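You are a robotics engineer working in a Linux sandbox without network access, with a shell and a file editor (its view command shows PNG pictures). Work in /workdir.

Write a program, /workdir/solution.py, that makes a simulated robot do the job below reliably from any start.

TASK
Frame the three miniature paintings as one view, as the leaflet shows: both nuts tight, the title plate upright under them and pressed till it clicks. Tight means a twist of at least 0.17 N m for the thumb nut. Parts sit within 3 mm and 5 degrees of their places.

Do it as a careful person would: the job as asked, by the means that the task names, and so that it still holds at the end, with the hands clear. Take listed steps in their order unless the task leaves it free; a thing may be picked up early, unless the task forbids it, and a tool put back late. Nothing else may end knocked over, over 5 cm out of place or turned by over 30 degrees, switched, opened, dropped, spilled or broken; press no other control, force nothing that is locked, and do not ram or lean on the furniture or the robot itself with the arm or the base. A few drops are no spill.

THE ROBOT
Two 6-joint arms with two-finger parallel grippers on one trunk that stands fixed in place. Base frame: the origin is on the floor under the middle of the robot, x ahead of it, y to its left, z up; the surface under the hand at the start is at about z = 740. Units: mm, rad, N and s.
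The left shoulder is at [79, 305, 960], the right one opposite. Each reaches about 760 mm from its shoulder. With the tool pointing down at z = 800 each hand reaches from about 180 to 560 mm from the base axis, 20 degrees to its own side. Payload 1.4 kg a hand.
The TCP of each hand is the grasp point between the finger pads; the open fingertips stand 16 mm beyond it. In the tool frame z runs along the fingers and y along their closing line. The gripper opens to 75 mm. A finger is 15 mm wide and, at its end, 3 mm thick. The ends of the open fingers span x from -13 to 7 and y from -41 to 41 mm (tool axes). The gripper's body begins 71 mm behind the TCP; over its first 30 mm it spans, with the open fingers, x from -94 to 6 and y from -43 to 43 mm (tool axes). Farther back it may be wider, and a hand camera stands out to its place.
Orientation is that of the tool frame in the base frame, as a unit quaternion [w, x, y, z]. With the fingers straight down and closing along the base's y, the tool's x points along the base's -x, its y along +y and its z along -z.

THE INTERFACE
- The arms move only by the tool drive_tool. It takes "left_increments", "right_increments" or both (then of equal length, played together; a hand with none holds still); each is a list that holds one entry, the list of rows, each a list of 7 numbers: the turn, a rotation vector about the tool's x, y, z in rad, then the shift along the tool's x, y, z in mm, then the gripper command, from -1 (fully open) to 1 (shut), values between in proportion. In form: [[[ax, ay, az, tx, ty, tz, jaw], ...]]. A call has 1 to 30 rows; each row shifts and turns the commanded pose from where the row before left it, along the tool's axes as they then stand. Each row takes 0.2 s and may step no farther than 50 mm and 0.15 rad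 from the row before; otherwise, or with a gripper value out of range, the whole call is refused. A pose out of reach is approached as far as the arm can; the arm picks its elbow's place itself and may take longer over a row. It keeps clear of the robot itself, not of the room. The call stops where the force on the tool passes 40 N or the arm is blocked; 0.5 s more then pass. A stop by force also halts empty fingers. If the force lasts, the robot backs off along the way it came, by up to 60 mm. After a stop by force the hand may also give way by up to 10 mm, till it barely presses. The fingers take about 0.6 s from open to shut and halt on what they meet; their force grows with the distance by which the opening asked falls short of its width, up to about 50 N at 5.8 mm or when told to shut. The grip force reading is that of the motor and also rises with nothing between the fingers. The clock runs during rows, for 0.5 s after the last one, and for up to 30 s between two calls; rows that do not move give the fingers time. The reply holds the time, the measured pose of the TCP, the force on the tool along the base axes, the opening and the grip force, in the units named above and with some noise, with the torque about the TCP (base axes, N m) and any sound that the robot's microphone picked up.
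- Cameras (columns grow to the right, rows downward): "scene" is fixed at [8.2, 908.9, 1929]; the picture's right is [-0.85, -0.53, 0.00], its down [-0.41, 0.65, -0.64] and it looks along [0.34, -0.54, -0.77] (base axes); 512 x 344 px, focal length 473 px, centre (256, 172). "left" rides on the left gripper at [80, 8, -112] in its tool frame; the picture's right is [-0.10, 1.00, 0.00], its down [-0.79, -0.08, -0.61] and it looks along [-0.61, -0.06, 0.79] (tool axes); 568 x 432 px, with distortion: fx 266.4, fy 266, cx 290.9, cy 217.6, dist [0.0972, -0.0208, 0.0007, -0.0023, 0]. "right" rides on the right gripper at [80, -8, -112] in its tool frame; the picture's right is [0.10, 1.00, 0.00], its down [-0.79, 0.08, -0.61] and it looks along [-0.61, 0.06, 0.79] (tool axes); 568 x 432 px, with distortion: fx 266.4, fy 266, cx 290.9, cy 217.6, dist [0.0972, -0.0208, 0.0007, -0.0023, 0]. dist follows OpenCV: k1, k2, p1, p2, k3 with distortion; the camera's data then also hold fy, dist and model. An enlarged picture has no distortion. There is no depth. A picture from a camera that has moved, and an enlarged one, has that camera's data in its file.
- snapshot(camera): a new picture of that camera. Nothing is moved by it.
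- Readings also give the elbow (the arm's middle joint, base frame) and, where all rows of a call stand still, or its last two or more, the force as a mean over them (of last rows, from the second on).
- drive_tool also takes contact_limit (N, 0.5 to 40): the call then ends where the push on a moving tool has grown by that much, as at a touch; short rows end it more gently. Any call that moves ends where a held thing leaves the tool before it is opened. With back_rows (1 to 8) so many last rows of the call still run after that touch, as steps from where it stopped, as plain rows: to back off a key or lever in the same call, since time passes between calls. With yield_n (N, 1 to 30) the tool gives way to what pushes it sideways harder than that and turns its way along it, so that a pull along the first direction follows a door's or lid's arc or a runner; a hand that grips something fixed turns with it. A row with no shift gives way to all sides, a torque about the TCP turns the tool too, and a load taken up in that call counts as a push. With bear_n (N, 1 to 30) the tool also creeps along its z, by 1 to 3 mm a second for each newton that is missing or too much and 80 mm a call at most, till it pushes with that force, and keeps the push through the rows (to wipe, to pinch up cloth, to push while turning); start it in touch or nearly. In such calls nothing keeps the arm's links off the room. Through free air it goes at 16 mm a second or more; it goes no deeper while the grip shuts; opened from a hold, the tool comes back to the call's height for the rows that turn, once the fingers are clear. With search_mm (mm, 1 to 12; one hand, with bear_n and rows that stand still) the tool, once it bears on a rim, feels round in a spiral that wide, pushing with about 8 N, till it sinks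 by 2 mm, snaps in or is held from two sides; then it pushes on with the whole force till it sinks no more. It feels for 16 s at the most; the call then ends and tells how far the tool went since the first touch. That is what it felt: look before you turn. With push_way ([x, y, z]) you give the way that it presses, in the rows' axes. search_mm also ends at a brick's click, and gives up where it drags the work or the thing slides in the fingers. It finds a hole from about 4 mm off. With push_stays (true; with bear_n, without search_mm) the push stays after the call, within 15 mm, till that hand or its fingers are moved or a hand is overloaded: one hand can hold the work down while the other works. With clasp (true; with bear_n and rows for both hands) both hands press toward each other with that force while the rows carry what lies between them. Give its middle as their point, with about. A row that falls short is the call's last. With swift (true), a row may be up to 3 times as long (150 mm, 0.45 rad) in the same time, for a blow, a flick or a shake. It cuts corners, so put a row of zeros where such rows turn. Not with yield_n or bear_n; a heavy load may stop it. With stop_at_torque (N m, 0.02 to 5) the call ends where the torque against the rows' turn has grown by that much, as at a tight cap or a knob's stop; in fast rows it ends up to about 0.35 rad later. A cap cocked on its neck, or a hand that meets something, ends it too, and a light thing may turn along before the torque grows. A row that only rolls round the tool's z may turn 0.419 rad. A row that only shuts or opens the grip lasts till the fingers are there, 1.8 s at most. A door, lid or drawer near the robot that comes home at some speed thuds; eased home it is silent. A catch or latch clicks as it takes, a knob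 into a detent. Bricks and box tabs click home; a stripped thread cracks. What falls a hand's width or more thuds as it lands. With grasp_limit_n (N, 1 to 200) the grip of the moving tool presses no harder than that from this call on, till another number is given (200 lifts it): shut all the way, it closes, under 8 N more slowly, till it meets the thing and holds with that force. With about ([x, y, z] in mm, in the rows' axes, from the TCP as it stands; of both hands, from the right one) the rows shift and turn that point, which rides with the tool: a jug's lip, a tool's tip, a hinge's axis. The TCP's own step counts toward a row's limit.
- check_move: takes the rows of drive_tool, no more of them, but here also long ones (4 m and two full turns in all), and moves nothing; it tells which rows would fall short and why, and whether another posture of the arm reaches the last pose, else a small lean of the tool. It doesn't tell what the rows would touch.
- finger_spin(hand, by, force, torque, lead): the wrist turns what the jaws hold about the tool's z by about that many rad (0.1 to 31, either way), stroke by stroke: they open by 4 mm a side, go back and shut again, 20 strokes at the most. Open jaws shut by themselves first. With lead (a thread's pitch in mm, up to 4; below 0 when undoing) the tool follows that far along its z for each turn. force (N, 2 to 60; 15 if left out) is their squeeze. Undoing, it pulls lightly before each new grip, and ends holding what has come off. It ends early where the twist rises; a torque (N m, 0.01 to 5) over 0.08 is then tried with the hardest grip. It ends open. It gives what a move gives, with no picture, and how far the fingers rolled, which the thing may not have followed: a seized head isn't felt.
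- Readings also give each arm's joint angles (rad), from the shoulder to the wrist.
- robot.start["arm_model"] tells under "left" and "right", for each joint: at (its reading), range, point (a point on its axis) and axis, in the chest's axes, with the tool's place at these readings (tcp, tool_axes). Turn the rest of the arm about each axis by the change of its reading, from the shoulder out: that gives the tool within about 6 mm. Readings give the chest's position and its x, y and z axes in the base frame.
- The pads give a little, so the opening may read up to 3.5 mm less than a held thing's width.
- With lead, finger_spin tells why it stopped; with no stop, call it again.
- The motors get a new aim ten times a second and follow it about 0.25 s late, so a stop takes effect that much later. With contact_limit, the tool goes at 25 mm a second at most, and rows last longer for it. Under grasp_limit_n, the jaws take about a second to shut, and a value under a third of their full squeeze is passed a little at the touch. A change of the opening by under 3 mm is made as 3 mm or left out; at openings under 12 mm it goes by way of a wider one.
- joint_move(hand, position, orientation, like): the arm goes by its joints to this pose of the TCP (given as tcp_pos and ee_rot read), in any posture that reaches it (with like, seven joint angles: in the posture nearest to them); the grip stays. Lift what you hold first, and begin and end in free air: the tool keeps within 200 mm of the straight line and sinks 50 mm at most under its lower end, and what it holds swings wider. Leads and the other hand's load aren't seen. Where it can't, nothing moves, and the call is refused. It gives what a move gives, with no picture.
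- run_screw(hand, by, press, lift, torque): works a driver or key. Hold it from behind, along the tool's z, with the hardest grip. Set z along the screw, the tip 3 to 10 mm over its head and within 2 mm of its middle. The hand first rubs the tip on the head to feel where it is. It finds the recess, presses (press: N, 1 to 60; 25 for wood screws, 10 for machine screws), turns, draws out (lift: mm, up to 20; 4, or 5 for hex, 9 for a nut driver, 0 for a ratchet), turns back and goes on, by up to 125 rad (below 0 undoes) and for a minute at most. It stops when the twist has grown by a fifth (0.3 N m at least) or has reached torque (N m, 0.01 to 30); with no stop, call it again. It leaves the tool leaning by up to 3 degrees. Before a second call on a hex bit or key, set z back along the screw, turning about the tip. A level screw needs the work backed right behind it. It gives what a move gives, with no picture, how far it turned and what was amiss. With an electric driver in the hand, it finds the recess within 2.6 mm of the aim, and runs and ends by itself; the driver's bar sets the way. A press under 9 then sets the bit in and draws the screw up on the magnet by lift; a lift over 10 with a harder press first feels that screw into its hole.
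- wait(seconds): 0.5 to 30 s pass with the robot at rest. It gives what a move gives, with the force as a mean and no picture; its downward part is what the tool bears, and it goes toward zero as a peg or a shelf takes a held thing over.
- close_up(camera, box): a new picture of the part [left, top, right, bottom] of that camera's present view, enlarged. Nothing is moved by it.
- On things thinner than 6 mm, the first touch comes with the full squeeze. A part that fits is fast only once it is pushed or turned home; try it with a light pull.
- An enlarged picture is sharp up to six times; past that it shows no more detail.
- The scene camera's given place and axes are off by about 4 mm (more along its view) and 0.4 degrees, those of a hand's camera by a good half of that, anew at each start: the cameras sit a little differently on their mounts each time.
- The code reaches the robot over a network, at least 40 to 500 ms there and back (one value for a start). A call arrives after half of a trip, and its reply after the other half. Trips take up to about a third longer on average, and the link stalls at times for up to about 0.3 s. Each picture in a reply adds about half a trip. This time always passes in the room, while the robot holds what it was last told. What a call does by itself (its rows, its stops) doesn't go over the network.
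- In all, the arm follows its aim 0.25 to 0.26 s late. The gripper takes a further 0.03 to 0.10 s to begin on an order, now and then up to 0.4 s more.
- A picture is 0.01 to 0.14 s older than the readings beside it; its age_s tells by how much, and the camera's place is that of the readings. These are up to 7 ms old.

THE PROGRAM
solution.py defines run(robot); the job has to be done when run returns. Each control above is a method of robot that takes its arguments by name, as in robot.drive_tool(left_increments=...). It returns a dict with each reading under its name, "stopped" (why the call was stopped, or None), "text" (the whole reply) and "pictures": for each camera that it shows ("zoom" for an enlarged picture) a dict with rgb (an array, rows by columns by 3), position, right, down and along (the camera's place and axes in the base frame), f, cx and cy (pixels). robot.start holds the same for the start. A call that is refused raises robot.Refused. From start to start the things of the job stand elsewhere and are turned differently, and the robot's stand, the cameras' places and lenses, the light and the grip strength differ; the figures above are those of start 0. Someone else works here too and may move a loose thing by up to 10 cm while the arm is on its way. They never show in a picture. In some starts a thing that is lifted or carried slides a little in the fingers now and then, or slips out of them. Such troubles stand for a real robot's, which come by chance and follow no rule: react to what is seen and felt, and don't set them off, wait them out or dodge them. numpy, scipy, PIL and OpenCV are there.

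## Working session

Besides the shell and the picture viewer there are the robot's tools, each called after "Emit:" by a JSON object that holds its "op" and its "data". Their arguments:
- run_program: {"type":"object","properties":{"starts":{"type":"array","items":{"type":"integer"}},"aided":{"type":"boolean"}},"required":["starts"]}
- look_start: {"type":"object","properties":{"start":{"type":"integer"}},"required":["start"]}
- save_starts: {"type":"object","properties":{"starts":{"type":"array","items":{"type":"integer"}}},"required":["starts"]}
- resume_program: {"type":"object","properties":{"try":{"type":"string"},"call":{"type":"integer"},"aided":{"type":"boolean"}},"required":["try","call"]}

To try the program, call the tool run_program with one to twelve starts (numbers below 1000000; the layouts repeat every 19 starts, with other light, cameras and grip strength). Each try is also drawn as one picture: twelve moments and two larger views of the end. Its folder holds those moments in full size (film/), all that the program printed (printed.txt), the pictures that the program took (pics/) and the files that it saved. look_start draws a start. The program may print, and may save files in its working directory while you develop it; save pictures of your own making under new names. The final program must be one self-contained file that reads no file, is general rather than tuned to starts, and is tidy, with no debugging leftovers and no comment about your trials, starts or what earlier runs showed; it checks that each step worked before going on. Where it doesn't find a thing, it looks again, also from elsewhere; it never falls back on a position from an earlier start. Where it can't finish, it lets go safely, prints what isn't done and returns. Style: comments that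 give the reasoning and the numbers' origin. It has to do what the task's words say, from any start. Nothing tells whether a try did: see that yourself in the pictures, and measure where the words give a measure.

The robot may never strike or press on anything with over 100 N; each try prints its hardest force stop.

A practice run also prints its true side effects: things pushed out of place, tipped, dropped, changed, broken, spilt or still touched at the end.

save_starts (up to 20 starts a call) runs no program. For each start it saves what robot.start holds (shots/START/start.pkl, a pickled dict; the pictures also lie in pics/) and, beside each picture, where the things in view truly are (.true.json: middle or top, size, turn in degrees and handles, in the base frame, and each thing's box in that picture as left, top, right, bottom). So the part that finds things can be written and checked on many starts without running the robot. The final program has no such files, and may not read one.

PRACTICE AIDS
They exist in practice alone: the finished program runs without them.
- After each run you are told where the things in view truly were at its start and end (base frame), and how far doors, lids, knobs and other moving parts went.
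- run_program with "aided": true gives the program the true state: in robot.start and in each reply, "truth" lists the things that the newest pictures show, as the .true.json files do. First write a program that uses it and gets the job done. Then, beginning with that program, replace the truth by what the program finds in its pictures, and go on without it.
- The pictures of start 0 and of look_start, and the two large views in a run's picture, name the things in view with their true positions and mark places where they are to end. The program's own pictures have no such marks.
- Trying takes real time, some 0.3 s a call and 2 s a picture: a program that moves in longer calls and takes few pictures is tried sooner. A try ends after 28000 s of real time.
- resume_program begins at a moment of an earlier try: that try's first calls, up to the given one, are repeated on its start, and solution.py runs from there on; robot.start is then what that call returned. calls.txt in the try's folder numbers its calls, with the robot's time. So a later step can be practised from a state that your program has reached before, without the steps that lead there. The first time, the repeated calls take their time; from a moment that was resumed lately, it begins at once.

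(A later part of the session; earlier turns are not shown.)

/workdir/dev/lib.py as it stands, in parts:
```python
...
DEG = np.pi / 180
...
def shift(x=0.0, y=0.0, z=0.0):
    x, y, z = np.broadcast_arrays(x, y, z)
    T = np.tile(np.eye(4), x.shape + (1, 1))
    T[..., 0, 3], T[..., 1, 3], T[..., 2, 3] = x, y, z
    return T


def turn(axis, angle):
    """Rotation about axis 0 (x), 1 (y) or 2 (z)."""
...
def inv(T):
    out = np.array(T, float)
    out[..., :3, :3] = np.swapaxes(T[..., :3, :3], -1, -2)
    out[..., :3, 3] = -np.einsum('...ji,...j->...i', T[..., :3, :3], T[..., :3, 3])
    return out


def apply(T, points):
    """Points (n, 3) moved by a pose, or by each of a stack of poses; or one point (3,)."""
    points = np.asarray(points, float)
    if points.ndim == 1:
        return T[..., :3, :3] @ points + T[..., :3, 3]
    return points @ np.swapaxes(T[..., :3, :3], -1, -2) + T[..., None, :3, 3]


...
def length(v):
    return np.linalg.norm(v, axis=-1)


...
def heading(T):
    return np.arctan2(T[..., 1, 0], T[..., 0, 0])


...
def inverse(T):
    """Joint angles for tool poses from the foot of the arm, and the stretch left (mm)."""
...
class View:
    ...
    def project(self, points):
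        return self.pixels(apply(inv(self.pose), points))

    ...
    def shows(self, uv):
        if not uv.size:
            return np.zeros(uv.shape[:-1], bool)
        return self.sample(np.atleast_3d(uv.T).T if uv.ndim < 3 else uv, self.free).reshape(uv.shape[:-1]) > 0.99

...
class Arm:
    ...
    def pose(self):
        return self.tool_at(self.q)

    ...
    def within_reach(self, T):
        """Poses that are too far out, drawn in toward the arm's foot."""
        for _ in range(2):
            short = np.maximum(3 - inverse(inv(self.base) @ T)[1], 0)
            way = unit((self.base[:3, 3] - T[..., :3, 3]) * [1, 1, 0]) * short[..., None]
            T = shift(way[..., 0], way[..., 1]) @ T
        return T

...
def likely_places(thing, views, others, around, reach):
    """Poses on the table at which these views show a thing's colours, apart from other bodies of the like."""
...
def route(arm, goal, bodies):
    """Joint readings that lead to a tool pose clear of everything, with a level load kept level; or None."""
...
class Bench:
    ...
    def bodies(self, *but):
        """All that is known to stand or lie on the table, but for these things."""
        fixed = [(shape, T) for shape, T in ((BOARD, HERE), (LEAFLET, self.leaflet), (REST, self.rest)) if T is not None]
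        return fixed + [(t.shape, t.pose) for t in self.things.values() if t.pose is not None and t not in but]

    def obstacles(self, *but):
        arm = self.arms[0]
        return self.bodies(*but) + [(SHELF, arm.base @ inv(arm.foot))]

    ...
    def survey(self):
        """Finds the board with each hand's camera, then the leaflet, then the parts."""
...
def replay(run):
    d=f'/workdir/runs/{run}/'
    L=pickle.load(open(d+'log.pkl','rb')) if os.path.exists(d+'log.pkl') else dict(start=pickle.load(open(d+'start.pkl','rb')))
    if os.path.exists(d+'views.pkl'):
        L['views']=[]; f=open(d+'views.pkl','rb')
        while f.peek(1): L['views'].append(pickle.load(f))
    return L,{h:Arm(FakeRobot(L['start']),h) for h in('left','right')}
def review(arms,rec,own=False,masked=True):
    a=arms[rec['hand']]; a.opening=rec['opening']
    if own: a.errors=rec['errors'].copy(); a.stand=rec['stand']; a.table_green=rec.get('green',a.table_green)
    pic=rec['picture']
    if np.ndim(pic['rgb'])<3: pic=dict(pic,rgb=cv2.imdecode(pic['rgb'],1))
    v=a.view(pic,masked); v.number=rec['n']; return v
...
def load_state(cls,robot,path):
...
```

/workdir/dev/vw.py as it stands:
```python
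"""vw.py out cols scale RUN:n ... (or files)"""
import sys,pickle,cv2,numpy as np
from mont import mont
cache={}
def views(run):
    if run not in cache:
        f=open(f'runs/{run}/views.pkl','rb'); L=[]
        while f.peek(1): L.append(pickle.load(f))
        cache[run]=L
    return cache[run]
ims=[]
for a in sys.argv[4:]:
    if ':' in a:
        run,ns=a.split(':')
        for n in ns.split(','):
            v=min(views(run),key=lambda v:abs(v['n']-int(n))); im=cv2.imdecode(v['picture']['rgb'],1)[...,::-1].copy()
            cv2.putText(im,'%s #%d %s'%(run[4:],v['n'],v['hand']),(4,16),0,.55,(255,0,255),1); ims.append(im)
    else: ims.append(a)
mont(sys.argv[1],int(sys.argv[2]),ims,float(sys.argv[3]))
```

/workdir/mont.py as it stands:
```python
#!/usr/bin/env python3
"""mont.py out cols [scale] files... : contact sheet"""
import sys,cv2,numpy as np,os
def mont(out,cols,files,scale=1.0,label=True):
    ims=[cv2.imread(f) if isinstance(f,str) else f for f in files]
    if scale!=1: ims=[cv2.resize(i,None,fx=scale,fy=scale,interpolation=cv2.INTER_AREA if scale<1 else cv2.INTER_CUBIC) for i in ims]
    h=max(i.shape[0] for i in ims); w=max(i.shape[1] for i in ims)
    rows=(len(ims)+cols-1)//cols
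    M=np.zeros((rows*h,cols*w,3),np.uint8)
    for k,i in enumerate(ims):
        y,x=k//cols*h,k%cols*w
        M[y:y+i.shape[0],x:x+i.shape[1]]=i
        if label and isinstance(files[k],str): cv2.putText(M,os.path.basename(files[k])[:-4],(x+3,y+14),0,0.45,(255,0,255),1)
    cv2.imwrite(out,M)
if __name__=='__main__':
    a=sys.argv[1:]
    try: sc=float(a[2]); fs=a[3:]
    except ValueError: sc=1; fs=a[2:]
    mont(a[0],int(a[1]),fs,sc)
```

```bash
cd /workdir && cat dev/hooks.py; grep -n "SETBACK" -B12 runs/035_start38/log.txt | cut -c1-200 | head -80
```

```text
# ---- development hooks
import pickle,time,os
np.set_printoptions(precision=2,suppress=True,linewidth=170)
DEV=dict(views=[],calls=[],t0=time.time(),n=0)
def say(*a):
    if os.getcwd()=='/workdir': return
    with open('log.txt','a') as f: print('%4.0f #%d'%(time.time()-DEV['t0'],DEV['n']),*a,file=f)
def note_view(v):
    v.number=DEV['n']
    if os.getcwd()=='/workdir': return
    pic=dict(v.picture,rgb=cv2.imencode('.png',np.asarray(v.picture['rgb']),[cv2.IMWRITE_PNG_COMPRESSION,1])[1])
    with open('views.pkl','ab') as f: pickle.dump(dict(n=DEV['n'],hand=v.arm.name,q=v.q,opening=v.opening,picture=pic,errors=v.arm.errors.copy(),stand=v.arm.stand,green=v.arm.table_green,load=v.arm.load and (v.arm.load[0].name,v.arm.load[1]),taken=v.arm.taken),f)
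def note_call(arm,rows,options):
    DEV['calls'].append(dict(n=DEV['n'],hand=arm.name,rows=rows,options=options,aim=arm.aim,q=arm.q,reply={k:v for k,v in arm.reply.items() if k not in('pictures','truth')}))
    if arm.reply['stopped']: say('STOP',arm.name,arm.reply['stopped'])
    snd=[l for l in arm.reply['text'].split('\n') if not l.startswith(('left_','right_','time','chest','left joints allow','right joints allow'))]
    if snd: say('TEXT',snd)
class Counted:
    def __init__(s,r): s._r=r; s.start=r.start; s.Refused=r.Refused; DEV['truth']=r.start.get('truth')
    def __getattr__(s,k):
        def f(**a):
            DEV['n']+=1; r=getattr(s._r,k)(**a)
            if r.get('truth'): DEV['truth']=r['truth']
            return r
        return f
def dev_save(robot,**extra):
    pickle.dump(dict(start=robot.start,views=DEV['views'],calls=DEV['calls'],**extra),open('log.pkl','wb'))
def draw(fit,scale=1):
    ims=[];k=0
    for o in fit.outlines:
        im=cv2.resize(np.asarray(o.view.picture['rgb'])[...,::-1].copy(),None,fx=scale,fy=scale,interpolation=cv2.INTER_CUBIC)
        uv=o.view.project(apply(fit.pose,o.points))
        for p in uv:
            h=fit.hits[k];k+=1
            cv2.circle(im,tuple(int(round(((x+.5)*scale-.5)*16)) for x in p),16,(255,0,255) if h>.25 else (0,0,255),-1,cv2.LINE_AA,4)
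        ims.append(im)
    return ims
def show_fit(fit,tag):
    if os.getcwd()=='/workdir': return
    os.makedirs('fits',exist_ok=True)
    for i,im in enumerate(draw(fit)):
        cv2.putText(im,'%s %.2f %d'%(tag,fit.score,fit.support),(4,424),0,.5,(0,255,255),1)
        cv2.imwrite('fits/%03d_%s%s.jpg'%(DEV['n'],tag.replace(' ','_'),i or ''),im)
def pp(T): return '[%.1f %.1f %.1f | %.1f %.1f %.1f]'%(*T[:3,3],*(Rotation.from_matrix(T[:3,:3]).as_euler('xyz')/DEG))
class FakeRobot:
    def __init__(s,start): s.start=start
def replay(run):
    d=f'/workdir/runs/{run}/'
    L=pickle.load(open(d+'log.pkl','rb')) if os.path.exists(d+'log.pkl') else dict(start=pickle.load(open(d+'start.pkl','rb')))
    if os.path.exists(d+'views.pkl'):
        L['views']=[]; f=open(d+'views.pkl','rb')
        while f.peek(1): L['views'].append(pickle.load(f))
    return L,{h:Arm(FakeRobot(L['start']),h) for h in('left','right')}
def review(arms,rec,own=False,masked=True):
    a=arms[rec['hand']]; a.opening=rec['opening']
    if own: a.errors=rec['errors'].copy(); a.stand=rec['stand']; a.table_green=rec.get('green',a.table_green)
    pic=rec['picture']
    if np.ndim(pic['rgb'])<3: pic=dict(pic,rgb=cv2.imdecode(pic['rgb'],1))
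    v=a.view(pic,masked); v.number=rec['n']; return v
import json,io
def save_state(b,tag):
    os.makedirs('state',exist_ok=True)
    S=dict(leaflet=b.leaflet,things={n:{k:v for k,v in t.__dict__.items() if k not in('shape','grip','failures')} for n,t in b.things.items()},n=DEV['n'],
           failures={n:[(a.name,T) for a,T in t.failures] for n,t in b.things.items()},
           arms=[dict({k:v for k,v in a.__dict__.items() if k not in('robot','lens','reply','load')},held=a.load and (a.load[0].name,a.load[1])) for a in b.arms],rest=b.rest,setbacks=b.setbacks)
    pickle.dump(S,open('state/%03d_%s.pkl'%(DEV['n'],tag.replace(' ','_')),'wb')); say('STATE',tag)
def load_state(cls,robot,path):
    S=pickle.load(open(path,'rb')); run=os.path.dirname(os.path.dirname(path))
    live=robot.start; robot.start=pickle.load(open(run+'/start.pkl','rb')); b=cls(robot); pickle.dump(robot.start,open('start.pkl','wb')); b.leaflet=S['leaflet']; DEV['n']=S['n']
    if 'rest' in S['things']:
        T=S['things'].pop('rest')['pose']; S['things']['plate']['pose']=T@HALF_TURN if T[0,0]<0 else T
    b.rest=S.get('rest'); b.setbacks=S.get('setbacks',0)
    for n,d in S['things'].items(): b.things[n].__dict__.update({k:v for k,v in d.items() if k not in('goal','alike','size','colours','motif')})
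    if b.rest is not None: b.things['plate'].shape=PLATE
    for a,d in zip(b.arms,S['arms']):
        a.__dict__.update(d)
        if d.get('held'): a.load=b.things[d['held'][0]],d['held'][1]
    for t in b.things.values(): t.failures=[(b.arms[h=='right'],T) for h,T in S.get('failures',{}).get(t.name,[])]
    return b
def begin(cls,robot):
    "resumes from the state named in dev/resume.txt if the robot's clock has run"
    robot=Counted(robot)
    if robot.start.get('time',1)!=0 or 'arm_model' not in robot.start: return load_state(cls,robot,open('/workdir/dev/resume.txt').read().strip()),True
    pickle.dump(robot.start,open('start.pkl','wb')); return cls(robot),False
def dump(): pickle.dump(dict(start=pickle.load(open('start.pkl','rb')),views=DEV['views'],calls=DEV['calls']),open('log.pkl','wb'))
def force(a): return np.array(a.reply[a.name+'_force'])
def nut_truth(): return [(t['centre'],t['yaw'],t['tilt']) for t in DEV.get('truth') or [] if 'nut' in t['name'] and t['centre'][2]>770]
def truth_of(*tag): return [(t['name'],t['centre'],t['yaw'],t['tilt']) for t in DEV.get('truth') or [] if any(k in t['name'] for k in tag)]
def truth_on_board(thing):
    "true offset from the goal, board frame"
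    L=DEV.get('truth') or []
    DEV['board']=next((t for t in L if 'board' in t['name']),DEV.get('board'))
    if not DEV['board']: return ''
    key=thing.name.split()[-1]; key={'rail':'long' if thing.grip is LONG_GRIP else 'short'}.get(key,key)
    c=DEV['board']['centre']; due=apply(thing.goal,(thing.shape.low+thing.shape.high)/2)
    off=[(np.array([c[1]-t['centre'][1],t['centre'][0]-c[0],t['centre'][2]-740])-due,t) for t in L if key in t['name']]
    if not off: return ''
    o,t=min(off,key=lambda v:length(v[0])); return 'TRUE %s yaw %s tilt %s'%(o.round(1),t['yaw'],t['tilt'])
def crops(fit,size=300,pad=12):
    out=[];k=0
    for o in fit.outlines:
        uv=o.view.project(apply(fit.pose,o.points)); c=(uv.min(0)+uv.max(0))/2; r=np.ptp(uv,axis=0).max()/2+pad; s=size/2/r
        A=np.array([[s,0,size/2-s*c[0]],[0,s,size/2-s*c[1]]]); im=cv2.warpAffine(np.asarray(o.view.picture['rgb'])[...,::-1].copy(),A,(size,size),flags=cv2.INTER_CUBIC)
        for p in uv:
            cv2.circle(im,tuple(int(round(x*16)) for x in A@[*p,1]),24,(255,0,255) if fit.hits[k]>.25 else (0,0,255),-1,cv2.LINE_AA,4); k+=1
        cv2.putText(im,'#%d %.2f %d'%(o.view.number,fit.score,fit.support),(4,size-6),0,.5,(0,255,255),1)
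        out.append(im)
    return out
def tile(ims,cols,out='/tmp/m.png'):
    ims=list(ims)+[0*ims[0]]*(-len(ims)%cols); cv2.imwrite(out,np.vstack([np.hstack(ims[i:i+cols]) for i in range(0,len(ims),cols)]))
def note_try(thing,fits,worth,weight): DEV.setdefault('tries',[]).append((worth,weight,fits))
def note_examine(thing,views,T,eye,others):
    DEV['tries']=[]
    if os.getcwd()=='/workdir': return
    names={id(v):k for k,v in list(globals().items())+[('P'+k,v) for k,v in PAINTINGS.items()] if isinstance(v,Shape)}
    with open('exams.pkl','ab') as f: pickle.dump(dict(n=DEV['n'],thing=thing.name,shape=names[id(thing.shape)],views=[v.number for v in views],T=T,eye=eye,others=[(names[id(s)],M) for s,M in others],truth=DEV.get('truth'),board=DEV.get('board')),f)
def show_lie(thing,fit):
    if fit.pose is None: return say('LIE none')
    say('LIE',thing.name,'%.2f'%fit.score,pp(fit.pose),'tilt %.0f'%(tilt(fit.pose)/DEG),truth_near(thing,fit.pose),' '.join('%.2f(%.2f,%.0f)'%(w,k,tilt(f[0].pose)/DEG) for w,k,f in sorted(DEV['tries'],key=lambda v:-v[0])[:5]))
    if os.getcwd()=='/workdir': return
    os.makedirs('fits',exist_ok=True); ims=[im for f in fit.fits for im in crops(f,400,25)]
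    if ims: cv2.imwrite('fits/%03d_lie_%s.jpg'%(DEV['n'],thing.name.replace(' ','_')),np.hstack(ims))
def truth_near(thing,T,L=None,board=None):
    L=L or DEV.get('truth') or []
    DEV['board']=board or next((t for t in L if 'board' in t['name']),DEV.get('board'))
    if not DEV['board']: return ''
    key=thing.name.split()[-1]; key={'rail':'long' if thing.grip is LONG_GRIP else 'short','plate':'title'}.get(key,key)
    c=DEV['board']['centre']; due=apply(T,(thing.shape.low+thing.shape.high)/2)
    off=[(np.array([c[1]-t['centre'][1],t['centre'][0]-c[0],t['centre'][2]-740])-due,t) for t in L if key in t['name']]
    if not off: return 'TRUE ?'
    o,t=min(off,key=lambda v:length(v[0])); return 'TRUE %s yaw %s tilt %s'%(o.round(0),(t['yaw']+90+180)%360-180,t['tilt'])
609-2163 #622 route 0 0 27.0
610-2166 #624 route 0 0 28.0
611-2172 #626 likely 0.87 [377.5 -42.8 0.0 | 0.0 0.0 0.0]
612-2172 #626 likely 0.46 [-257.5 -70.3 0.0 | 0.0 0.0 67.0]
613-2172 #626 likely 0.43 [-525.0 24.7 0.0 | 0.0 0.0 44.7]
614-2172 #626 labels [nan nan]
615-2172 #626 PLAN plate ('right', True, '1.4', '[12.9 -0.0 32.5 | 180.0 35.0 -0.0]', '[0.0 -54.0 18.8 | 0.0 0.0 0.0]')
616-2172 #626 route 0 0 26.6
617-2178 #628 look plate 0.21 32 [-4.7 5.1 -0.8 | -0.6 -0.1 0.4]
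618-2180 #629 arrive [0.42 3.42 3.05] 3.4
619-2182 #630 arrive [-0.4  -1.61 -0.59] 1.7
620-2185 #632 gripped plate 0.0 [-0.84  1.11  0.62]
621:2185 #632 SETBACK the fingers missed the plate 
```

```bash
cd /workdir && export OMP_NUM_THREADS=1 OPENBLAS_NUM_THREADS=1 && cat > /tmp/t4.py <<'EOF'
import sys,glob; sys.path.insert(0,'/workdir/dev')
from lib import *
import lib,os
os.chdir('/tmp')
class R: start=None
b=load_state(Job,R(),sorted(glob.glob('/workdir/runs/035_start74/state/*setback.pkl'))[0]); os.chdir('/workdir')
a=b.arms[0]; t,G=a.load
to=shift(60,-165,1.8+45)@turn(2,-140*DEG)@turn(1,-3*DEG); goal=a.within_reach(to@G)
lib.say=print
t0=time.time(); p=route(a,goal,b.obstacles(t)); print(None if p is None else len(p), time.time()-t0)
EOF
./py /tmp/t4.py; ./py dev/bf.py '035_start59' 2>&1 | cut -c1-200; sed -n 585,660p runs/035_start38/log.txt | cut -c1-200; grep -n "find\|=====" runs/035_start38/log.txt | cut -c1-150
```

```text
route 26 -0.3
39 0.14133644104003906
035_start59 116 blue painting 0.54 0 tilt 1 z 1 TRUE [-1.  1. -1.] yaw -166.0 tilt 0 | 0.62(0) 0.62(0) 0.62(1) 0.62(1) 0.62(1) 0.62(1) 7s
035_start59 281 marked rail 0.87 0 tilt 1 z 1 TRUE [-1.  1. -1.] yaw -4.0 tilt 0 | 0.94(1) 0.93(1) 0.91(1) 0.91(1) 0.86(1) 0.86(1) 10s
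035_start59 290 marked rail 0.84 0 tilt 0 z 1 TRUE [-1.  1. -1.] yaw -4.0 tilt 0 | 0.91(1) 0.91(1) 0.91(1) 0.91(1) 0.86(1) 0.85(1) 10s
035_start59 299 marked rail 0.87 0 tilt 1 z 1 TRUE [-1.  1. -2.] yaw -4.0 tilt 0 | 0.94(1) 0.93(1) 0.92(1) 0.92(1) 0.87(1) 0.87(1) 10s
035_start59 308 marked rail 0.85 0 tilt 0 z 1 TRUE [-1.  1. -1.] yaw -4.0 tilt 0 | 0.92(1) 0.91(1) 0.91(1) 0.91(1) 0.86(1) 0.86(1) 10s
035_start59 317 marked rail 0.85 0 tilt 1 z 1 TRUE [-1.  1. -1.] yaw -4.0 tilt 0 | 0.92(1) 0.92(1) 0.92(1) 0.91(1) 0.85(1) 0.85(1) 10s
035_start59 326 marked rail 0.85 0 tilt 0 z 1 TRUE [-1.  1. -1.] yaw -4.0 tilt 0 | 0.92(1) 0.92(1) 0.92(1) 0.92(1) 0.87(1) 0.87(1) 11s
035_start59 335 marked rail 0.85 0 tilt 1 z 1 TRUE [-1.  1. -1.] yaw -4.0 tilt 0 | 0.92(1) 0.91(1) 0.91(1) 0.91(1) 0.87(1) 0.86(1) 10s
2084 #594 route 0 0 27.0
2089 #596 route 0 0 11.7
2097 #598 LIE plate 0.05 [256.6 -73.0 0.0 | 0.0 -0.0 -120.4] tilt 0 TRUE [122.  37.   5.] yaw 0.0 tilt 0 0.06(1.15,0) 0.05(1.15,0) 0.05(1.15,0) 0.05(1.15,0)
2097 #598 route 0 0 15.0
2102 #600 likely 0.73 [360.3 -76.4 0.0 | 0.0 0.0 74.5]
2102 #600 likely 0.46 [390.3 -26.4 0.0 | 0.0 0.0 119.2]
2102 #600 route 0 0 15.6
2107 #602 route 0 0 28.0
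2114 #604 LIE plate 0.08 [391.7 -18.7 -0.0 | -0.0 0.0 105.7] tilt 0 TRUE [-13. -17.   5.] yaw 0.0 tilt 0 0.09(1.15,0) 0.08(1.15,0) 0.07(1.15,0) 0.06(1.15,0)
2114 #604 likely 0.40 [262.8 -73.9 0.0 | 0.0 0.0 59.6]
2114 #604 route 0 0 28.0
2119 #606 likely 0.72 [370.3 -61.4 0.0 | 0.0 0.0 89.4]
2119 #606 likely 0.48 [470.3 -76.4 0.0 | 0.0 0.0 178.8]
2119 #606 route 0 0 28.0
2125 #608 route 0 0 22.5
2132 #610 LIE plate 0.10 [460.9 -77.1 0.1 | 0.0 0.0 179.6] tilt 0 TRUE [-82.  41.   5.] yaw 0.0 tilt 0 0.11(1.15,0) 0.10(1.15,0) 0.04(1.15,0) 0.03(1.15,0)
2132 #610 likely 0.39 [495.3 143.6 0.0 | 0.0 0.0 74.5]
2132 #610 route 0 0 19.2
2136 #612 route 0 0 16.9
2145 #614 LIE plate 0.04 [506.2 133.7 0.1 | 0.0 0.0 67.8] tilt 0 TRUE [-127. -170.    5.] yaw 0.0 tilt 0 0.05(1.15,0) 0.05(1.15,0) 0.05(1.15,0) 0.05(1.15,0)
2145 #614 route 0 0 21.6
2151 #616 route 0 0 28.0
2155 #618 route 0 0 28.0
2159 #620 route 0 0 28.0
2163 #622 route 0 0 27.0
2166 #624 route 0 0 28.0
2172 #626 likely 0.87 [377.5 -42.8 0.0 | 0.0 0.0 0.0]
2172 #626 likely 0.46 [-257.5 -70.3 0.0 | 0.0 0.0 67.0]
2172 #626 likely 0.43 [-525.0 24.7 0.0 | 0.0 0.0 44.7]
2172 #626 labels [nan nan]
2172 #626 PLAN plate ('right', True, '1.4', '[12.9 -0.0 32.5 | 180.0 35.0 -0.0]', '[0.0 -54.0 18.8 | 0.0 0.0 0.0]')
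2172 #626 route 0 0 26.6
2178 #628 look plate 0.21 32 [-4.7 5.1 -0.8 | -0.6 -0.1 0.4]
2180 #629 arrive [0.42 3.42 3.05] 3.4
2182 #630 arrive [-0.4  -1.61 -0.59] 1.7
2185 #632 gripped plate 0.0 [-0.84  1.11  0.62]
2185 #632 SETBACK the fingers missed the plate 
2185 #632 STATE setback
2189 #635 PLAN plate ('right', True, '5.4', '[12.9 -0.0 32.5 | 180.0 35.0 -0.0]', '[0.0 -54.0 18.8 | 0.0 0.0 0.0]')
2189 #635 route 0 0 10.7
2191 #637 look plate 0.21 34 [-1.8 -1.3 -1.1 | -0.7 0.2 0.5]
2191 #637 route 0 0 28.0
2196 #639 likely 0.72 [360.8 -66.5 0.0 | 0.0 0.0 89.4]
2196 #639 route 0 0 28.0
2200 #641 route 0 0 15.8
2206 #643 LIE plate 0.23 [390.8 -58.7 -0.5 | 0.0 -0.0 89.8] tilt 0 TRUE [-12.  23.   5.] yaw 0.0 tilt 0 0.26(1.15,0) 0.25(1.15,0) 0.25(1.15,0) 0.21(1.15,0)
2206 #643 likely 0.50 [470.8 96.0 0.0 | 0.0 0.0 44.7]
2206 #643 route 0 0 6.8
2212 #645 route 0 0 13.7
2220 #647 LIE plate 0.07 [487.9 98.1 0.2 | 0.0 0.0 -135.9] tilt 0 TRUE [-109. -134.    5.] yaw 0.0 tilt 0 0.08(1.15,0) 0.07(1.15,0) 0.04(1.15,0) 0.02(1.15,0)
2220 #647 likely 0.49 [453.3 -74.0 0.0 | 0.0 0.0 59.6]
2220 #647 route 0 0 28.0
2229 #649 route 0 0 14.7
2234 #651 LIE plate 0.06 [476.8 -69.5 0.3 | 0.0 0.2 -113.4] tilt 0 TRUE [-98.  34.   5.] yaw 0.0 tilt 0 0.07(1.15,0) 0.07(1.15,0) 0.04(1.15,0) 0.03(1.15,0)
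2234 #651 route 0 0 14.6
2238 #653 likely 0.80 [365.8 -76.5 0.0 | 0.0 0.0 89.4]
2238 #653 likely 0.46 [285.8 -39.0 0.0 | 0.0 0.0 59.6]
2239 #653 route 0 0 20.1
2244 #655 route 0 0 27.8
2251 #657 LIE plate 0.03 [287.1 -25.7 0.0 | 0.0 -0.0 60.6] tilt 0 TRUE [ 92. -10.   5.] yaw 0.0 tilt 0 0.04(1.15,0) 0.04(1.15,0) 0.04(1.15,0) 0.04(1.15,0)
2251 #657 likely 0.27 [405.8 -54.0 0.0 | 0.0 0.0 7.4]
2251 #657 route 0 0 28.0
2258 #659 likely 0.72 [373.3 -61.5 0.0 | 0.0 0.0 81.9]
2258 #659 likely 0.50 [473.3 -76.5 0.0 | 0.0 0.0 178.8]
2258 #659 route 0 0 28.0
2263 #661 route 0 0 22.6
2270 #663 LIE plate 0.26 [448.6 -95.7 0.3 | 0.0 -0.0 0.1] tilt 0 TRUE [-70.  60.   5.] yaw 0.0 tilt 0 0.30(1.15,0) 0.27(1.15,0) 0.26(1.15,0) 0.26(1.15,0)
2270 #663 likely 0.38 [248.3 -76.5 0.0 | 0.0 0.0 171.3]
2270 #663 route 0 0 20.1
2275 #665 route 0 0 14.4
2281 #667 LIE plate 0.22 [242.6 -94.8 -0.0 | -0.9 0.1 -179.9] tilt 1 TRUE [136.  59.   5.] yaw 0.0 tilt 0 0.25(1.15,1) 0.25(1.15,1) 0.23(1.15,0) 0.21(1.15,0)
2281 #667 route 0 0 16.9
2288 #669 route 0 0 28.0
2292 #671 route 0 0 28.0
2296 #673 route 0 0 28.0
2299 #675 route 0 0 28.0
53: 153 #42 find plain rail 0.60 [-356.1 129.0 -0.4 | -0.0 0.1 1.2]
54: 158 #42 find marked rail 0.59 [393.7 170.4 -0.5 | 0.0 0.0 27.8]
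55: 163 #42 find plate 0.67 [379.5 -10.6 -0.0 | -0.0 -0.0 -1.9]
56: 166 #42 find yellow painting 0.51 [-422.2 -144.6 0.0 | 0.0 0.0 -174.5]
57: 168 #42 find blue painting 0.77 [284.5 -217.9 -0.1 | -0.0 -0.0 5.3]
58: 168 #42 find green painting 0.49 [-330.3 -28.6 0.2 | 0.1 0.0 -20.2]
59: 171 #42 find left rail 0.64 [268.6 -46.0 -0.7 | 0.1 0.1 77.6]
60: 172 #42 find right rail 0.54 [-218.5 -159.8 0.3 | 0.0 -0.0 61.4]
61: 172 #42 find left nut 0.60 [-531.3 -130.8 -0.1 | 0.0 -0.0 -0.1]
62: 172 #42 find right nut 0.55 [-246.6 1.1 -0.2 | -0.1 -0.0 -0.4]
65: 172 #42 ===== yellow painting
113: 289 #80 ===== blue painting
143: 387 #106 ===== green painting
186: 524 #149 ===== plain rail
241: 689 #201 ===== marked rail
305: 850 #257 ===== left rail
343: 915 #289 ===== right rail
375: 998 #317 ===== left nut
463:1487 #436 ===== right nut
568:2039 #578 ===== plate
```

```bash
cd /workdir && sed -n 566,585p runs/035_start38/log.txt | cut -c1-200; sed -n 660,740p runs/035_start38/log.txt | cut -c1-200; ls runs/035_start38/fits | awk -F_ '$1>578' | tr '\n' ' '
```

```text
2039 #578 upright 0
2039 #578 STATE right nut
2039 #578 ===== plate
2039 #578 PLAN plate None
2040 #578 DRAG plate right 0.8 [ -0.99 -29.98   0.  ]
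2040 #578 route 0 0 13.0
2045 #580 look plate 0.48 123 [1.9 -0.8 -0.3 | 0.4 -0.1 -0.2]
2048 #581 arrive [-0.99  4.32  6.78] 4.4
2050 #582 arrive [ 0.87 -0.08 -0.48] 0.9
2055 #584 route 0 0 28.0
2060 #586 likely 0.74 [360.3 -63.9 0.0 | 0.0 0.0 89.4]
2060 #586 route 0 0 28.0
2064 #588 route 0 0 15.8
2070 #590 LIE plate 0.22 [390.7 -58.6 -1.0 | 0.1 -0.1 -90.5] tilt 0 TRUE [-12.  23.   6.] yaw 0.0 tilt 0 0.25(1.15,0) 0.24(1.15,0) 0.22(1.15,0) 0.22(1.15,0)
2070 #590 likely 0.52 [457.8 103.6 0.0 | 0.0 0.0 44.7]
2070 #590 route 0 0 6.6
2076 #592 route 0 0 12.1
2084 #594 LIE plate 0.04 [463.6 110.6 0.0 | -0.0 0.0 -118.3] tilt 0 TRUE [ -85. -147.    5.] yaw 0.0 tilt 0 0.04(1.15,0) 0.04(1.15,0) 0.04(1.15,0) 0.04(1.15,0)
2084 #594 likely 0.40 [257.8 -66.4 0.0 | 0.0 0.0 59.6]
2084 #594 route 0 0 27.0
2299 #675 route 0 0 28.0
2303 #677 route 0 0 28.0
2308 #679 likely 0.73 [377.5 -42.9 0.0 | 0.0 0.0 0.0]
2308 #679 likely 0.45 [-257.5 -72.9 0.0 | 0.0 0.0 59.6]
2308 #679 likely 0.36 [-220.0 7.1 0.0 | 0.0 0.0 149.0]
2308 #679 labels [nan nan]
2308 #679 PLAN plate None
2308 #679 DRAG plate right 0.7 [ -0.12 -30.     0.  ]
2309 #679 route 0 0 2.0
2314 #681 look plate 0.16 41 [8.3 -3.4 -0.6 | -0.2 -0.0 0.4]
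2314 #681 route 0 0 17.8
2321 #683 likely 0.74 [360.8 -66.2 0.0 | 0.0 0.0 89.4]
2321 #683 route 0 0 28.0
2327 #685 route 0 0 15.9
2333 #687 LIE plate 0.27 [364.0 -58.5 0.2 | 0.0 0.3 -90.0] tilt 0 TRUE [15. 23.  5.] yaw 0.0 tilt 0 0.31(1.15,0) 0.30(1.15,0) 0.30(1.15,0) 0.30(1.15,0)
2333 #687 likely 0.52 [465.8 91.3 0.0 | 0.0 0.0 44.7]
2333 #687 route 0 0 7.0
2339 #689 route 0 0 13.7
2347 #691 LIE plate 0.03 [452.9 86.3 -0.0 | 0.0 0.0 -118.6] tilt 0 TRUE [ -74. -122.    5.] yaw 0.0 tilt 0 0.03(1.15,0) 0.03(1.15,0) 0.03(1.15,0) 0.02(1.15,0)
2347 #691 likely 0.40 [500.8 23.8 0.0 | 0.0 0.0 59.6]
2347 #691 route 0 0 15.8
2350 #693 route 0 0 20.5
2357 #695 LIE plate 0.08 [491.8 11.3 0.1 | 0.1 -0.1 81.9] tilt 0 TRUE [-113.  -47.    5.] yaw 0.0 tilt 0 0.09(1.15,0) 0.09(1.15,0) 0.08(1.15,0) 0.04(1.15,0)
2357 #695 route 0 0 21.2
2362 #697 likely 0.80 [363.3 -76.2 0.0 | 0.0 0.0 89.4]
2362 #697 likely 0.46 [283.3 -46.2 0.0 | 0.0 0.0 59.6]
2362 #697 route 0 0 19.3
2368 #699 route 0 0 28.0
2375 #701 LIE plate 0.04 [279.4 -35.0 0.0 | 0.0 -0.0 -119.5] tilt 0 TRUE [100.  -1.   5.] yaw 0.0 tilt 0 0.05(1.15,0) 0.04(1.15,0) 0.04(1.15,0) 0.04(1.15,0)
2375 #701 likely 0.28 [403.3 -53.7 0.0 | 0.0 0.0 7.4]
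2375 #701 route 0 0 28.0
2383 #703 likely 0.71 [370.8 -56.2 0.0 | 0.0 0.0 96.8]
2383 #703 likely 0.49 [473.3 -71.2 0.0 | 0.0 0.0 178.8]
2383 #703 likely 0.39 [245.8 -73.7 0.0 | 0.0 0.0 171.3]
2383 #703 labels [nan nan]
2383 #703 PLAN plate ('right', True, '4.0', '[12.9 -0.0 32.5 | 180.0 35.0 -0.0]', '[0.0 -54.0 18.8 | 0.0 0.0 0.0]')
2383 #703 route 0 0 25.9
2388 #705 look plate 0.18 29 [-5.4 -1.7 -0.7 | 0.9 0.3 0.3]
2388 #705 route 0 0 28.0
2393 #707 likely 0.89 [374.0 -43.5 0.0 | 0.0 0.0 0.0]
2393 #707 route 0 0 28.0
2397 #709 route 0 0 22.5
2402 #711 LIE plate 0.68 [379.5 -36.4 -1.0 | -0.5 0.1 0.3] tilt 1 TRUE [-0.  0.  6.] yaw 0.0 tilt 0 0.78(1.15,1) 0.78(1.15,1) 0.78(1.15,1) 0.77(1.15,1)
2402 #711 likely 0.23 [644.0 126.5 0.0 | 0.0 0.0 81.9]
2402 #711 likely 0.23 [644.0 -233.5 0.0 | 0.0 0.0 89.4]
2402 #711 labels [nan nan]
2403 #711 PLAN plate ('right', True, '4.0', '[-3.9 0.0 32.8 | 180.0 30.0 -0.0]', '[0.0 -53.6 19.1 | 2.0 0.0 0.0]')
2403 #711 route 0 0 23.5
2406 #713 look plate 0.53 98 [0.8 -0.4 -1.1 | -1.3 0.9 -0.4]
2408 #714 arrive [0.31 2.73 3.34] 2.7
2409 #715 arrive [0.14 0.37 0.66] 0.4
2412 #717 gripped plate 13.8 [-0.06  1.11  0.52]
2416 #719 held 0.62 49 0 [-0.0 -1.2 -1.0 | -0.3 -1.6 -0.7]
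2416 #719 route 0 40 8.8
2424 #721 held 0.64 53 0 [-0.9 -1.2 -1.4 | -0.0 -1.2 -0.4]
2426 #722 board 0.60 292 [-0.8 0.2 1.3 | 0.1 0.1 0.1] [292, 288]
2426 #722 to goal [-6.6 -1.8 27.7 | 1.1 0.3 1.6]
2428 #723 arrive [ 0.53 -4.04  3.37] 4.1
2431 #724 arrive [-0.8  -0.21  2.6 ] 0.8
2437 #727 held 0.76 53 0 [-2.0 -1.3 -2.0 | -0.2 -1.2 -0.7]
2439 #728 board 0.55 218 [0.5 0.2 0.4 | -0.1 -0.0 0.2] [215, 218]
2439 #728 gauge -0.3 below -0.2 [-3.0 1.1 0.3 | 0.3 -0.2 -0.4] [('title plate', [527.0, -2.0, 780.0], -90.0, 3)]
2444 #731 held 0.70 56 0 [-3.1 -0.4 -1.7 | -0.0 -0.1 0.1]
2446 #732 board 0.54 216 [0.3 -0.7 0.0 | 0.1 -0.1 0.1] [211, 216]
2446 #732 to goal [5.2 -1.9 7.7 | -0.6 -0.6 0.0]
2449 #733 arrive [ 1.06 -0.24  0.11] 1.1
2451 #734 arrive [-0.19 -0.42  0.13] 0.5
2452 #735 held 0.69 57 0 [-4.0 -0.3 -1.9 | -0.0 0.4 0.1]
2454 #736 board 0.55 222 [-1.2 1.2 1.2 | -0.1 -0.1 -0.1] [222, 221]
2454 #736 to goal [0.3 2.8 8.8 | 0.0 0.3 -0.3]
2457 #737 arrive [ 0.29 -0.73 -2.32] 0.9
2460 #738 arrive [0.03 0.12 2.25] 0.1
2461 #739 arrive [ 0.47  0.07 -0.23] 0.5
2463 #740 held 0.66 52 0 [-4.0 -0.3 -1.9 | -0.0 0.5 0.1]
2464 #741 board 0.55 236 [-0.5 0.6 0.9 | 0.1 -0.1 -0.1] [236, 235]
2464 #741 to goal [-2.0 0.7 9.1 | 0.1 0.0 0.1]
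2467 #742 arrive [0.63 0.44 1.58] 0.8
2469 #743 held 0.66 52 0 [-3.8 -0.2 -1.8 | 0.1 0.5 0.2]
2470 #744 board 0.52 238 [-0.1 0.1 0.8 | 0.1 -0.1 0.0] [238, 236]
2470 #744 to goal [-2.2 1.0 10.2 | 0.3 -0.0 0.3]
2473 #745 arrive [-0.83 -0.25  1.5 ] 0.9
580_plate.jpg 590_lie_plate.jpg 594_lie_plate.jpg 598_lie_plate.jpg 604_lie_plate.jpg 610_lie_plate.jpg 614_lie_plate.jpg 628_plate.jpg 637_plate.jpg 643_lie_plate.jpg 647_lie_plate.jpg 651_lie_plate.jpg 657_lie_plate.jpg 663_lie_plate.jpg 667_lie_plate.jpg 681_plate.jpg 687_lie_plate.jpg 691_lie_plate.jpg 695_lie_plate.jpg 701_lie_plate.jpg 705_plate.jpg 711_lie_plate.jpg 713_plate.jpg 719_held_plate.jpg 721_held_plate.jpg 722_board.jpg 727_held_plate.jpg 728_board.jpg 731_held_plate.jpg 732_board.jpg 735_held_plate.jpg 736_board.jpg 740_held_plate.jpg 741_board.jpg 743_held_plate.jpg 744_board.jpg 757_held_plate.jpg 758_board.jpg 761_board.jpg 761_seated_plate.jpg 764_board.jpg 
```

```bash
cd /workdir && export OMP_NUM_THREADS=1 OPENBLAS_NUM_THREADS=1 && ./py dev/vw.py /tmp/m.png 3 0.9 035_start38:586,588,590,600,606,707
```

```text
(no output)
```

View /tmp/m.png

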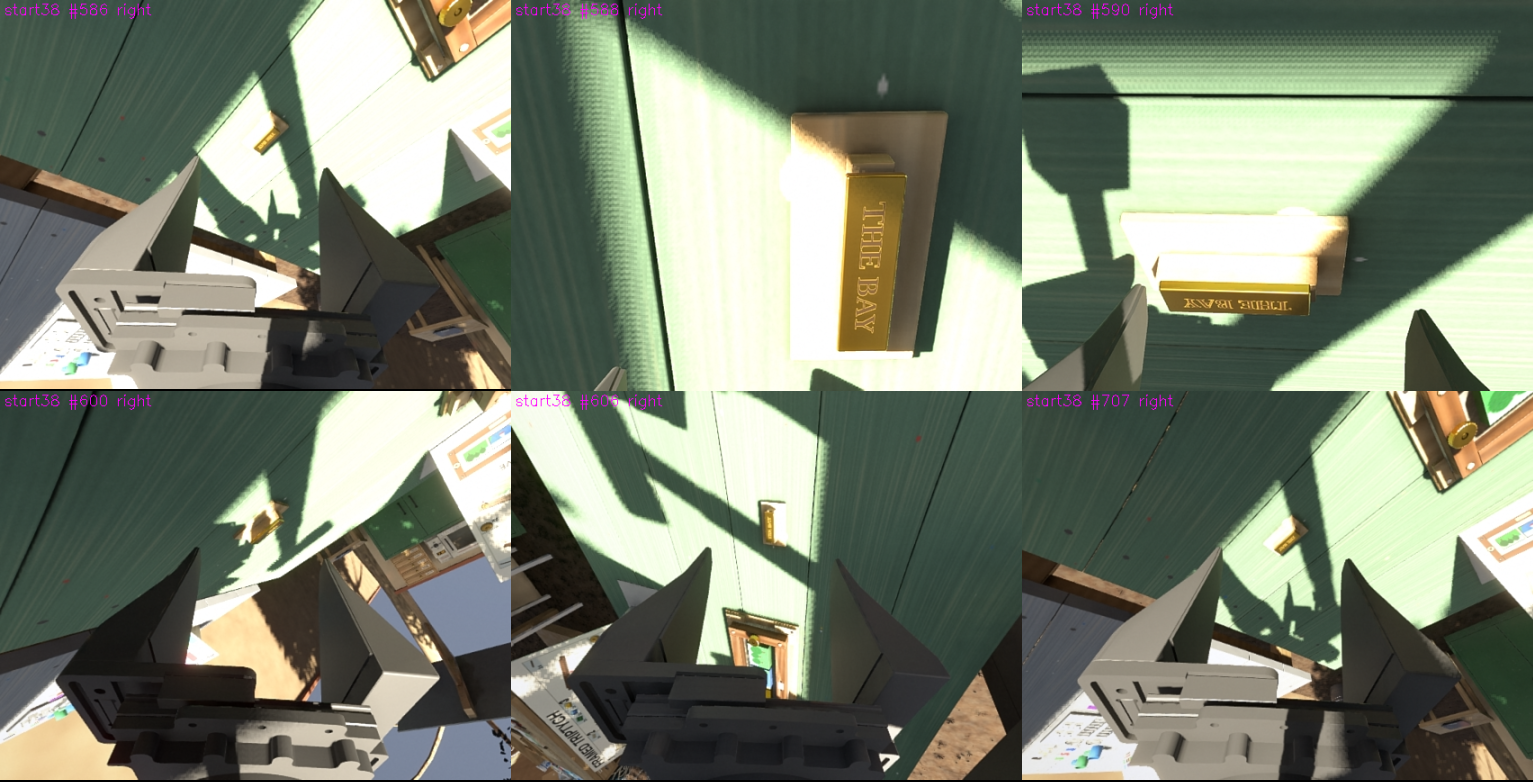

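```bash
cd /workdir && export OMP_NUM_THREADS=1 OPENBLAS_NUM_THREADS=1 && cat > /tmp/t5.py <<'EOF'
import sys,glob; sys.path.insert(0,'/workdir/dev')
from lib import *
import lib,os
class R: start=None
tot=np.zeros(5)
for d in sorted(glob.glob('/workdir/runs/035_*')+glob.glob('/workdir/runs/031_*')):
    s=glob.glob(d+'/state/*survey.pkl')
    if not s: continue
    os.chdir('/tmp'); b=load_state(Job,R(),s[0]); os.chdir('/workdir')
    n=int(os.path.basename(s[0])[:3])
    L,arms=replay(os.path.basename(d)); t=b.things['plate']; P=t.pose
    if P is None: continue
    row=np.zeros(5)
    for rec in L['views']:
        if rec['n']>n or rec['picture'].get('dist') is None: continue
        A={a.name:a for a in b.arms}
        v=review(A,rec)
        c=apply(P,(0,0,20)); ray=c-v.pose[:3,3]
        if length(ray)>480 or -ray[2]/length(ray)<0.45 or not v.shows(v.project(apply(P,t.shape.corners))).all(): continue
        res=[]
        for col,size in ((('wood','brass','card'),(70,42)),(('brass',),(48,14))):
            t.colours,t.size=col,size
            f=likely_places(t,[review(A,rec)],b.bodies(t),P[:3,3],(330,330))
            ok=[length((T-P)[:2,3])<20 and abs(np.sin(heading(T)-heading(P)))<0.4 and s_>0.357 for s_,T in f[:3]]
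            res+=[bool(ok and ok[0]),any(ok)]
        row+=[1]+res
    print(os.path.basename(d),row,flush=True); tot+=row
print(tot)
EOF
./py /tmp/t5.py
```

```text
031_start39 [3. 3. 3. 3. 3.]
031_start40 [2. 2. 2. 2. 2.]
031_start41 [1. 1. 1. 1. 1.]
031_start43 [2. 2. 2. 2. 2.]
031_start45 [1. 1. 1. 1. 1.]
031_start46 [0. 0. 0. 0. 0.]
031_start47 [0. 0. 0. 0. 0.]
031_start48 [1. 1. 1. 1. 1.]
031_start49 [2. 2. 2. 2. 2.]
031_start50 [3. 3. 3. 3. 3.]
031_start56 [2. 2. 2. 2. 2.]
035_start38 [2. 1. 1. 2. 2.]
035_start40 [2. 2. 2. 2. 2.]
035_start45 [1. 1. 1. 1. 1.]
035_start46 [0. 0. 0. 0. 0.]
035_start48 [1. 1. 1. 1. 1.]
035_start50 [3. 3. 3. 3. 3.]
035_start58 [3. 3. 3. 3. 3.]
035_start59 [2. 2. 2. 2. 2.]
035_start61 [1. 1. 1. 1. 1.]
035_start64 [1. 1. 1. 1. 1.]
035_start70 [2. 2. 2. 2. 2.]
035_start74 [1. 1. 1. 1. 1.]
[36. 35. 35. 36. 36.]
```

```bash
cd /workdir && export OMP_NUM_THREADS=1 OPENBLAS_NUM_THREADS=1 && grep -n "SETBACK" -B32 -A14 runs/035_start70/log.txt | cut -c1-190 | head -80
```

```text
174- 516 #157 route 0 0 7.6
175- 524 #158 route 0 0 18.6
176- 531 #160 look plain rail 0.59 107 [0.2 0.3 0.1 | -0.2 -0.1 -0.0]
177- 533 #161 arrive [-1.35  1.    2.82] 1.7
178- 536 #162 arrive [-0.84  0.47  1.08] 1.0
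179- 540 #164 gripped plain rail 21.4 [-0.88 -0.08  0.74]
180- 545 #166 held 0.57 70 0 [2.1 0.3 -0.2 | 0.4 -0.1 0.2]
181- 545 #166 route 0 0 0.1
182- 553 #168 held 0.48 58 0 [1.3 1.2 0.5 | 0.6 -0.2 0.5]
183- 556 #169 board 0.42 210 [-1.1 -0.4 0.3 | 0.1 -0.5 -0.1] [209, 210]
184- 556 #169 to goal [-13.0 -1.8 21.9 | -0.9 1.9 0.6]
185- 559 #170 arrive [-12.68  -2.25  -5.9 ] 13.2
186- 563 #171 arrive [-11.65  -1.01  -7.55] 11.8
187- 567 #172 arrive [-11.6   -0.11  -8.55] 11.7
188- 569 #173 held 0.44 55 0 [1.9 0.2 0.6 | 0.3 -0.4 0.1]
189- 572 #174 board 0.42 195 [-1.1 -0.4 0.9 | -0.2 -0.2 -0.0] [195, 194]
190- 572 #174 to goal [-12.2 0.3 17.8 | -1.7 1.3 0.1]
191- 577 #175 arrive [-12.2   -0.77  -8.53] 12.2
192- 580 #176 arrive [-12.39  -1.48  -7.62] 12.7
193- 584 #177 arrive [-11.91  -1.63  -8.54] 12.3
194- 585 #178 held 0.49 63 0 [1.8 0.1 1.2 | 0.4 -0.7 0.0]
195- 587 #179 board 0.42 197 [-0.8 -0.3 0.8 | -0.1 -0.1 -0.0] [198, 197]
196- 587 #179 to goal [-12.4 0.4 17.7 | -1.3 1.4 0.8]
197- 590 #180 arrive [-12.49  -0.12  -6.63] 12.7
198- 593 #181 arrive [-12.6    0.32  -7.73] 12.9
199- 595 #182 arrive [-11.91   0.09  -8.16] 12.2
200- 597 #183 held 0.43 54 0 [1.9 0.6 2.1 | 0.4 -1.1 0.2]
201- 598 #184 board 0.42 196 [-0.2 -0.4 0.7 | -0.1 -0.2 -0.0] [196, 196]
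202- 598 #184 to goal [-12.4 2.4 18.3 | -1.0 1.6 0.9]
203- 601 #185 arrive [-11.76   1.23  -6.69] 12.3
204- 603 #186 arrive [-11.78   1.23  -8.24] 12.3
205- 606 #187 arrive [-11.69   1.41  -8.2 ] 12.3
206: 606 #187 SETBACK the plain rail cannot be brought over its place 
207- 606 #187 STATE setback
208- 613 #189 route 20 0 2.0
209- 623 #191 arrive [-4.67 -1.48 -2.13] 4.9
210- 626 #192 arrive [-2.06 -0.66 -2.09] 2.2
211- 634 #196 route 0 0 5.1
212- 638 #197 route 0 0 28.0
213- 643 #199 likely 0.48 [-59.9 -211.0 0.0 | 0.0 0.0 178.0]
214- 643 #199 route 0 0 12.8
215- 648 #201 route 0 0 16.0
216- 655 #203 LIE plain rail 0.94 [-55.3 -212.3 -0.3 | 0.3 0.2 179.9] tilt 0 TRUE [-2.  1.  0.] yaw 0.0 tilt 0 1.08(1.15,0) 1.08(1.15,0) 1.08(1.15,0) 1.07(1.15,0) 0.70(1.15,180)
217- 655 #203 likely 0.15 [-227.4 -228.5 0.0 | 0.0 0.0 10.6]
218- 655 #203 labels [-0.01   nan]
219- 659 #203 PLAN plain rail ('right', True, '0.1', '[-69.0 0.0 20.0 | 180.0 0.0 180.0]', '[0.0 54.0 14.8 | 0.0 0.0 180.0]')
220- 659 #203 route 0 0 1.9
```

```bash
cd /workdir && export OMP_NUM_THREADS=1 OPENBLAS_NUM_THREADS=1 && sed -n 160,174p runs/035_start70/log.txt | cut -c1-200; cat > /tmp/t6.py <<'EOF'
import sys,glob; sys.path.insert(0,'/workdir/dev')
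from lib import *
L,arms=replay('035_start70')
for c in L['calls']:
    if 164<=c['n']<=176:
        a=arms[c['hand']]
        print(c['n'],c['hand'],len(c['rows']),(c['q']/DEG).round(1),(inverse(inv(a.foot)@c['aim'])[0]/DEG).round(1),c['reply'][c['hand']+'_force'],c['reply'][c['hand']+'_moment'])
print([c['reply']['text'] for c in L['calls'] if c['n']==170][0])
EOF
./py /tmp/t6.py; ./py dev/vw.py /tmp/m.png 3 0.9 035_start70:166,168,169,174,179,184
```

```text
 495 #149 board 0.58 190 [0.5 -0.5 0.7 | 0.1 0.4 0.2] [188, 190]
 495 #149 to goal [-0.5 -0.1 8.9 | 0.6 0.5 0.2]
 498 #150 level 1.5 [-1.29 -0.46 -0.4 ] [-7.9 -0.8  2.4]
 502 #152 felt -0.9 0 TRUE [1.  0.  1.2] yaw -91.0 tilt 1
 504 #153 held 0.62 122 0 [1.0 -1.2 0.3 | -0.8 -0.2 0.3]
 507 #154 board 0.56 202 [-0.7 -0.0 0.6 | 0.1 0.3 0.0] [201, 202]
 507 #154 to goal [-0.4 0.0 -0.1 | -1.4 0.1 -0.2]
 507 #154 heights -0.2 [-0.09 -0.16] TRUE [1.  0.  1.2] yaw -91.0 tilt 1
 513 #157 board 0.60 207 [0.5 -0.1 -0.0 | -0.2 0.0 0.1] [207, 207]
 513 #157 SEATED green painting 0.66 68 share 0.92 off 0.6 [-0.1 -0.1 -0.5 | 0.0 0.0 -0.3] [-0.9 0.2 -2.1 | 1.3 1.0 -0.4] TRUE [0.  0.  0.2] yaw -91.0 tilt 0
 513 #157 upright 0.22172562053637243
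 513 #157 STATE green painting
 513 #157 ===== plain rail
 516 #157 PLAN plain rail ('left', True, '2.9', '[-111.4 0.0 20.4 | 180.0 45.0 180.0]', '[0.0 54.1 15.4 | 3.0 0.0 0.0]')
 516 #157 route 0 0 7.6
164 left 1 [  1.7  67.5  54.   54.9 -43.6 -87.8] [  1.5  67.6  54.6  54.1 -43.7 -87.5] [3.7, 1.4, 0.7] [0.11, 0.0, -0.04]
165 left 6 [  1.6  63.3  50.7  63.3 -43.4 -87.5] [  1.5  62.4  50.4  63.5 -43.7 -87.5] [-0.5, 0.2, -1.8] [-0.02, -0.03, -0.02]
167 left 14 [-33.3  66.7  46.8  35.9 -33.3 -49.6] [-33.8  67.3  44.1  35.8 -33.7 -49.1] [2.0, -0.4, -1.3] [0.02, -0.02, -0.06]
170 left 5 [-33.2  67.8  45.3  36.6 -33.7 -49.5] [-33.8  68.6  44.   34.8 -34.3 -49.1] [-0.6, 1.9, 0.3] [0.01, 0.04, -0.1]
171 left 8 [-33.1  69.3  42.5  38.3 -33.9 -49.8] [-34.5  69.5  42.6  33.  -34.9 -48.8] [0.1, 5.7, 1.9] [-0.16, 0.13, -0.3]
172 left 7 [-33.1  68.8  44.   36.8 -33.8 -49.6] [-34.6  68.9  43.7  32.  -34.8 -48.6] [5.3, 1.7, 3.3] [0.3, 0.08, -0.31]
175 left 7 [-33.1  68.8  44.   36.8 -33.7 -49.5] [-34.8  68.2  44.9  31.  -34.1 -48.1] [3.6, 3.5, 3.1] [0.08, 0.06, -0.38]
176 left 7 [-33.3  67.9  45.5  36.  -33.2 -48.9] [-34.9  67.7  45.6  30.8 -33.7 -47.9] [1.7, 4.5, 0.4] [-0.23, 0.09, -0.38]
time: 335.7
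left_tcp_pos: [531.4, -84.8, 804.8]
left_ee_rot: [0.288, 0.667, 0.643, -0.241]
left_force: [-0.6, 1.9, 0.3]
left_moment: [0.01, 0.04, -0.1]
left_opening: 21.4
left_gripper_force: 50.2
left_joint angles: [0.579, 1.183, 0.0, 0.791, 0.639, 0.983, -0.864]
left_elbow: [281.2, 154.9, 1060.1]
right_tcp_pos: [196.7, -500.7, 978.1]
right_ee_rot: [-0.038, 0.485, 0.874, -0.001]
right_force: [1.3, -0.9, 0.7]
right_moment: [-0.02, 0.02, -0.04]
right_opening: 62.2
right_gripper_force: 0.1
right_joint angles: [-0.96, 0.117, 0.0, 1.724, 1.37, 1.604, 0.054]
right_elbow: [89.0, -342.0, 1221.7]
left joints allow a turn about the tool's z of: [1.047, -0.524]
chest position: [-0.1, -0.0, 960.0]
chest axes: [[1.0, 0.0, 0.0], [0.0, 1.0, 0.0], [0.0, 0.0, 1.0]]
```

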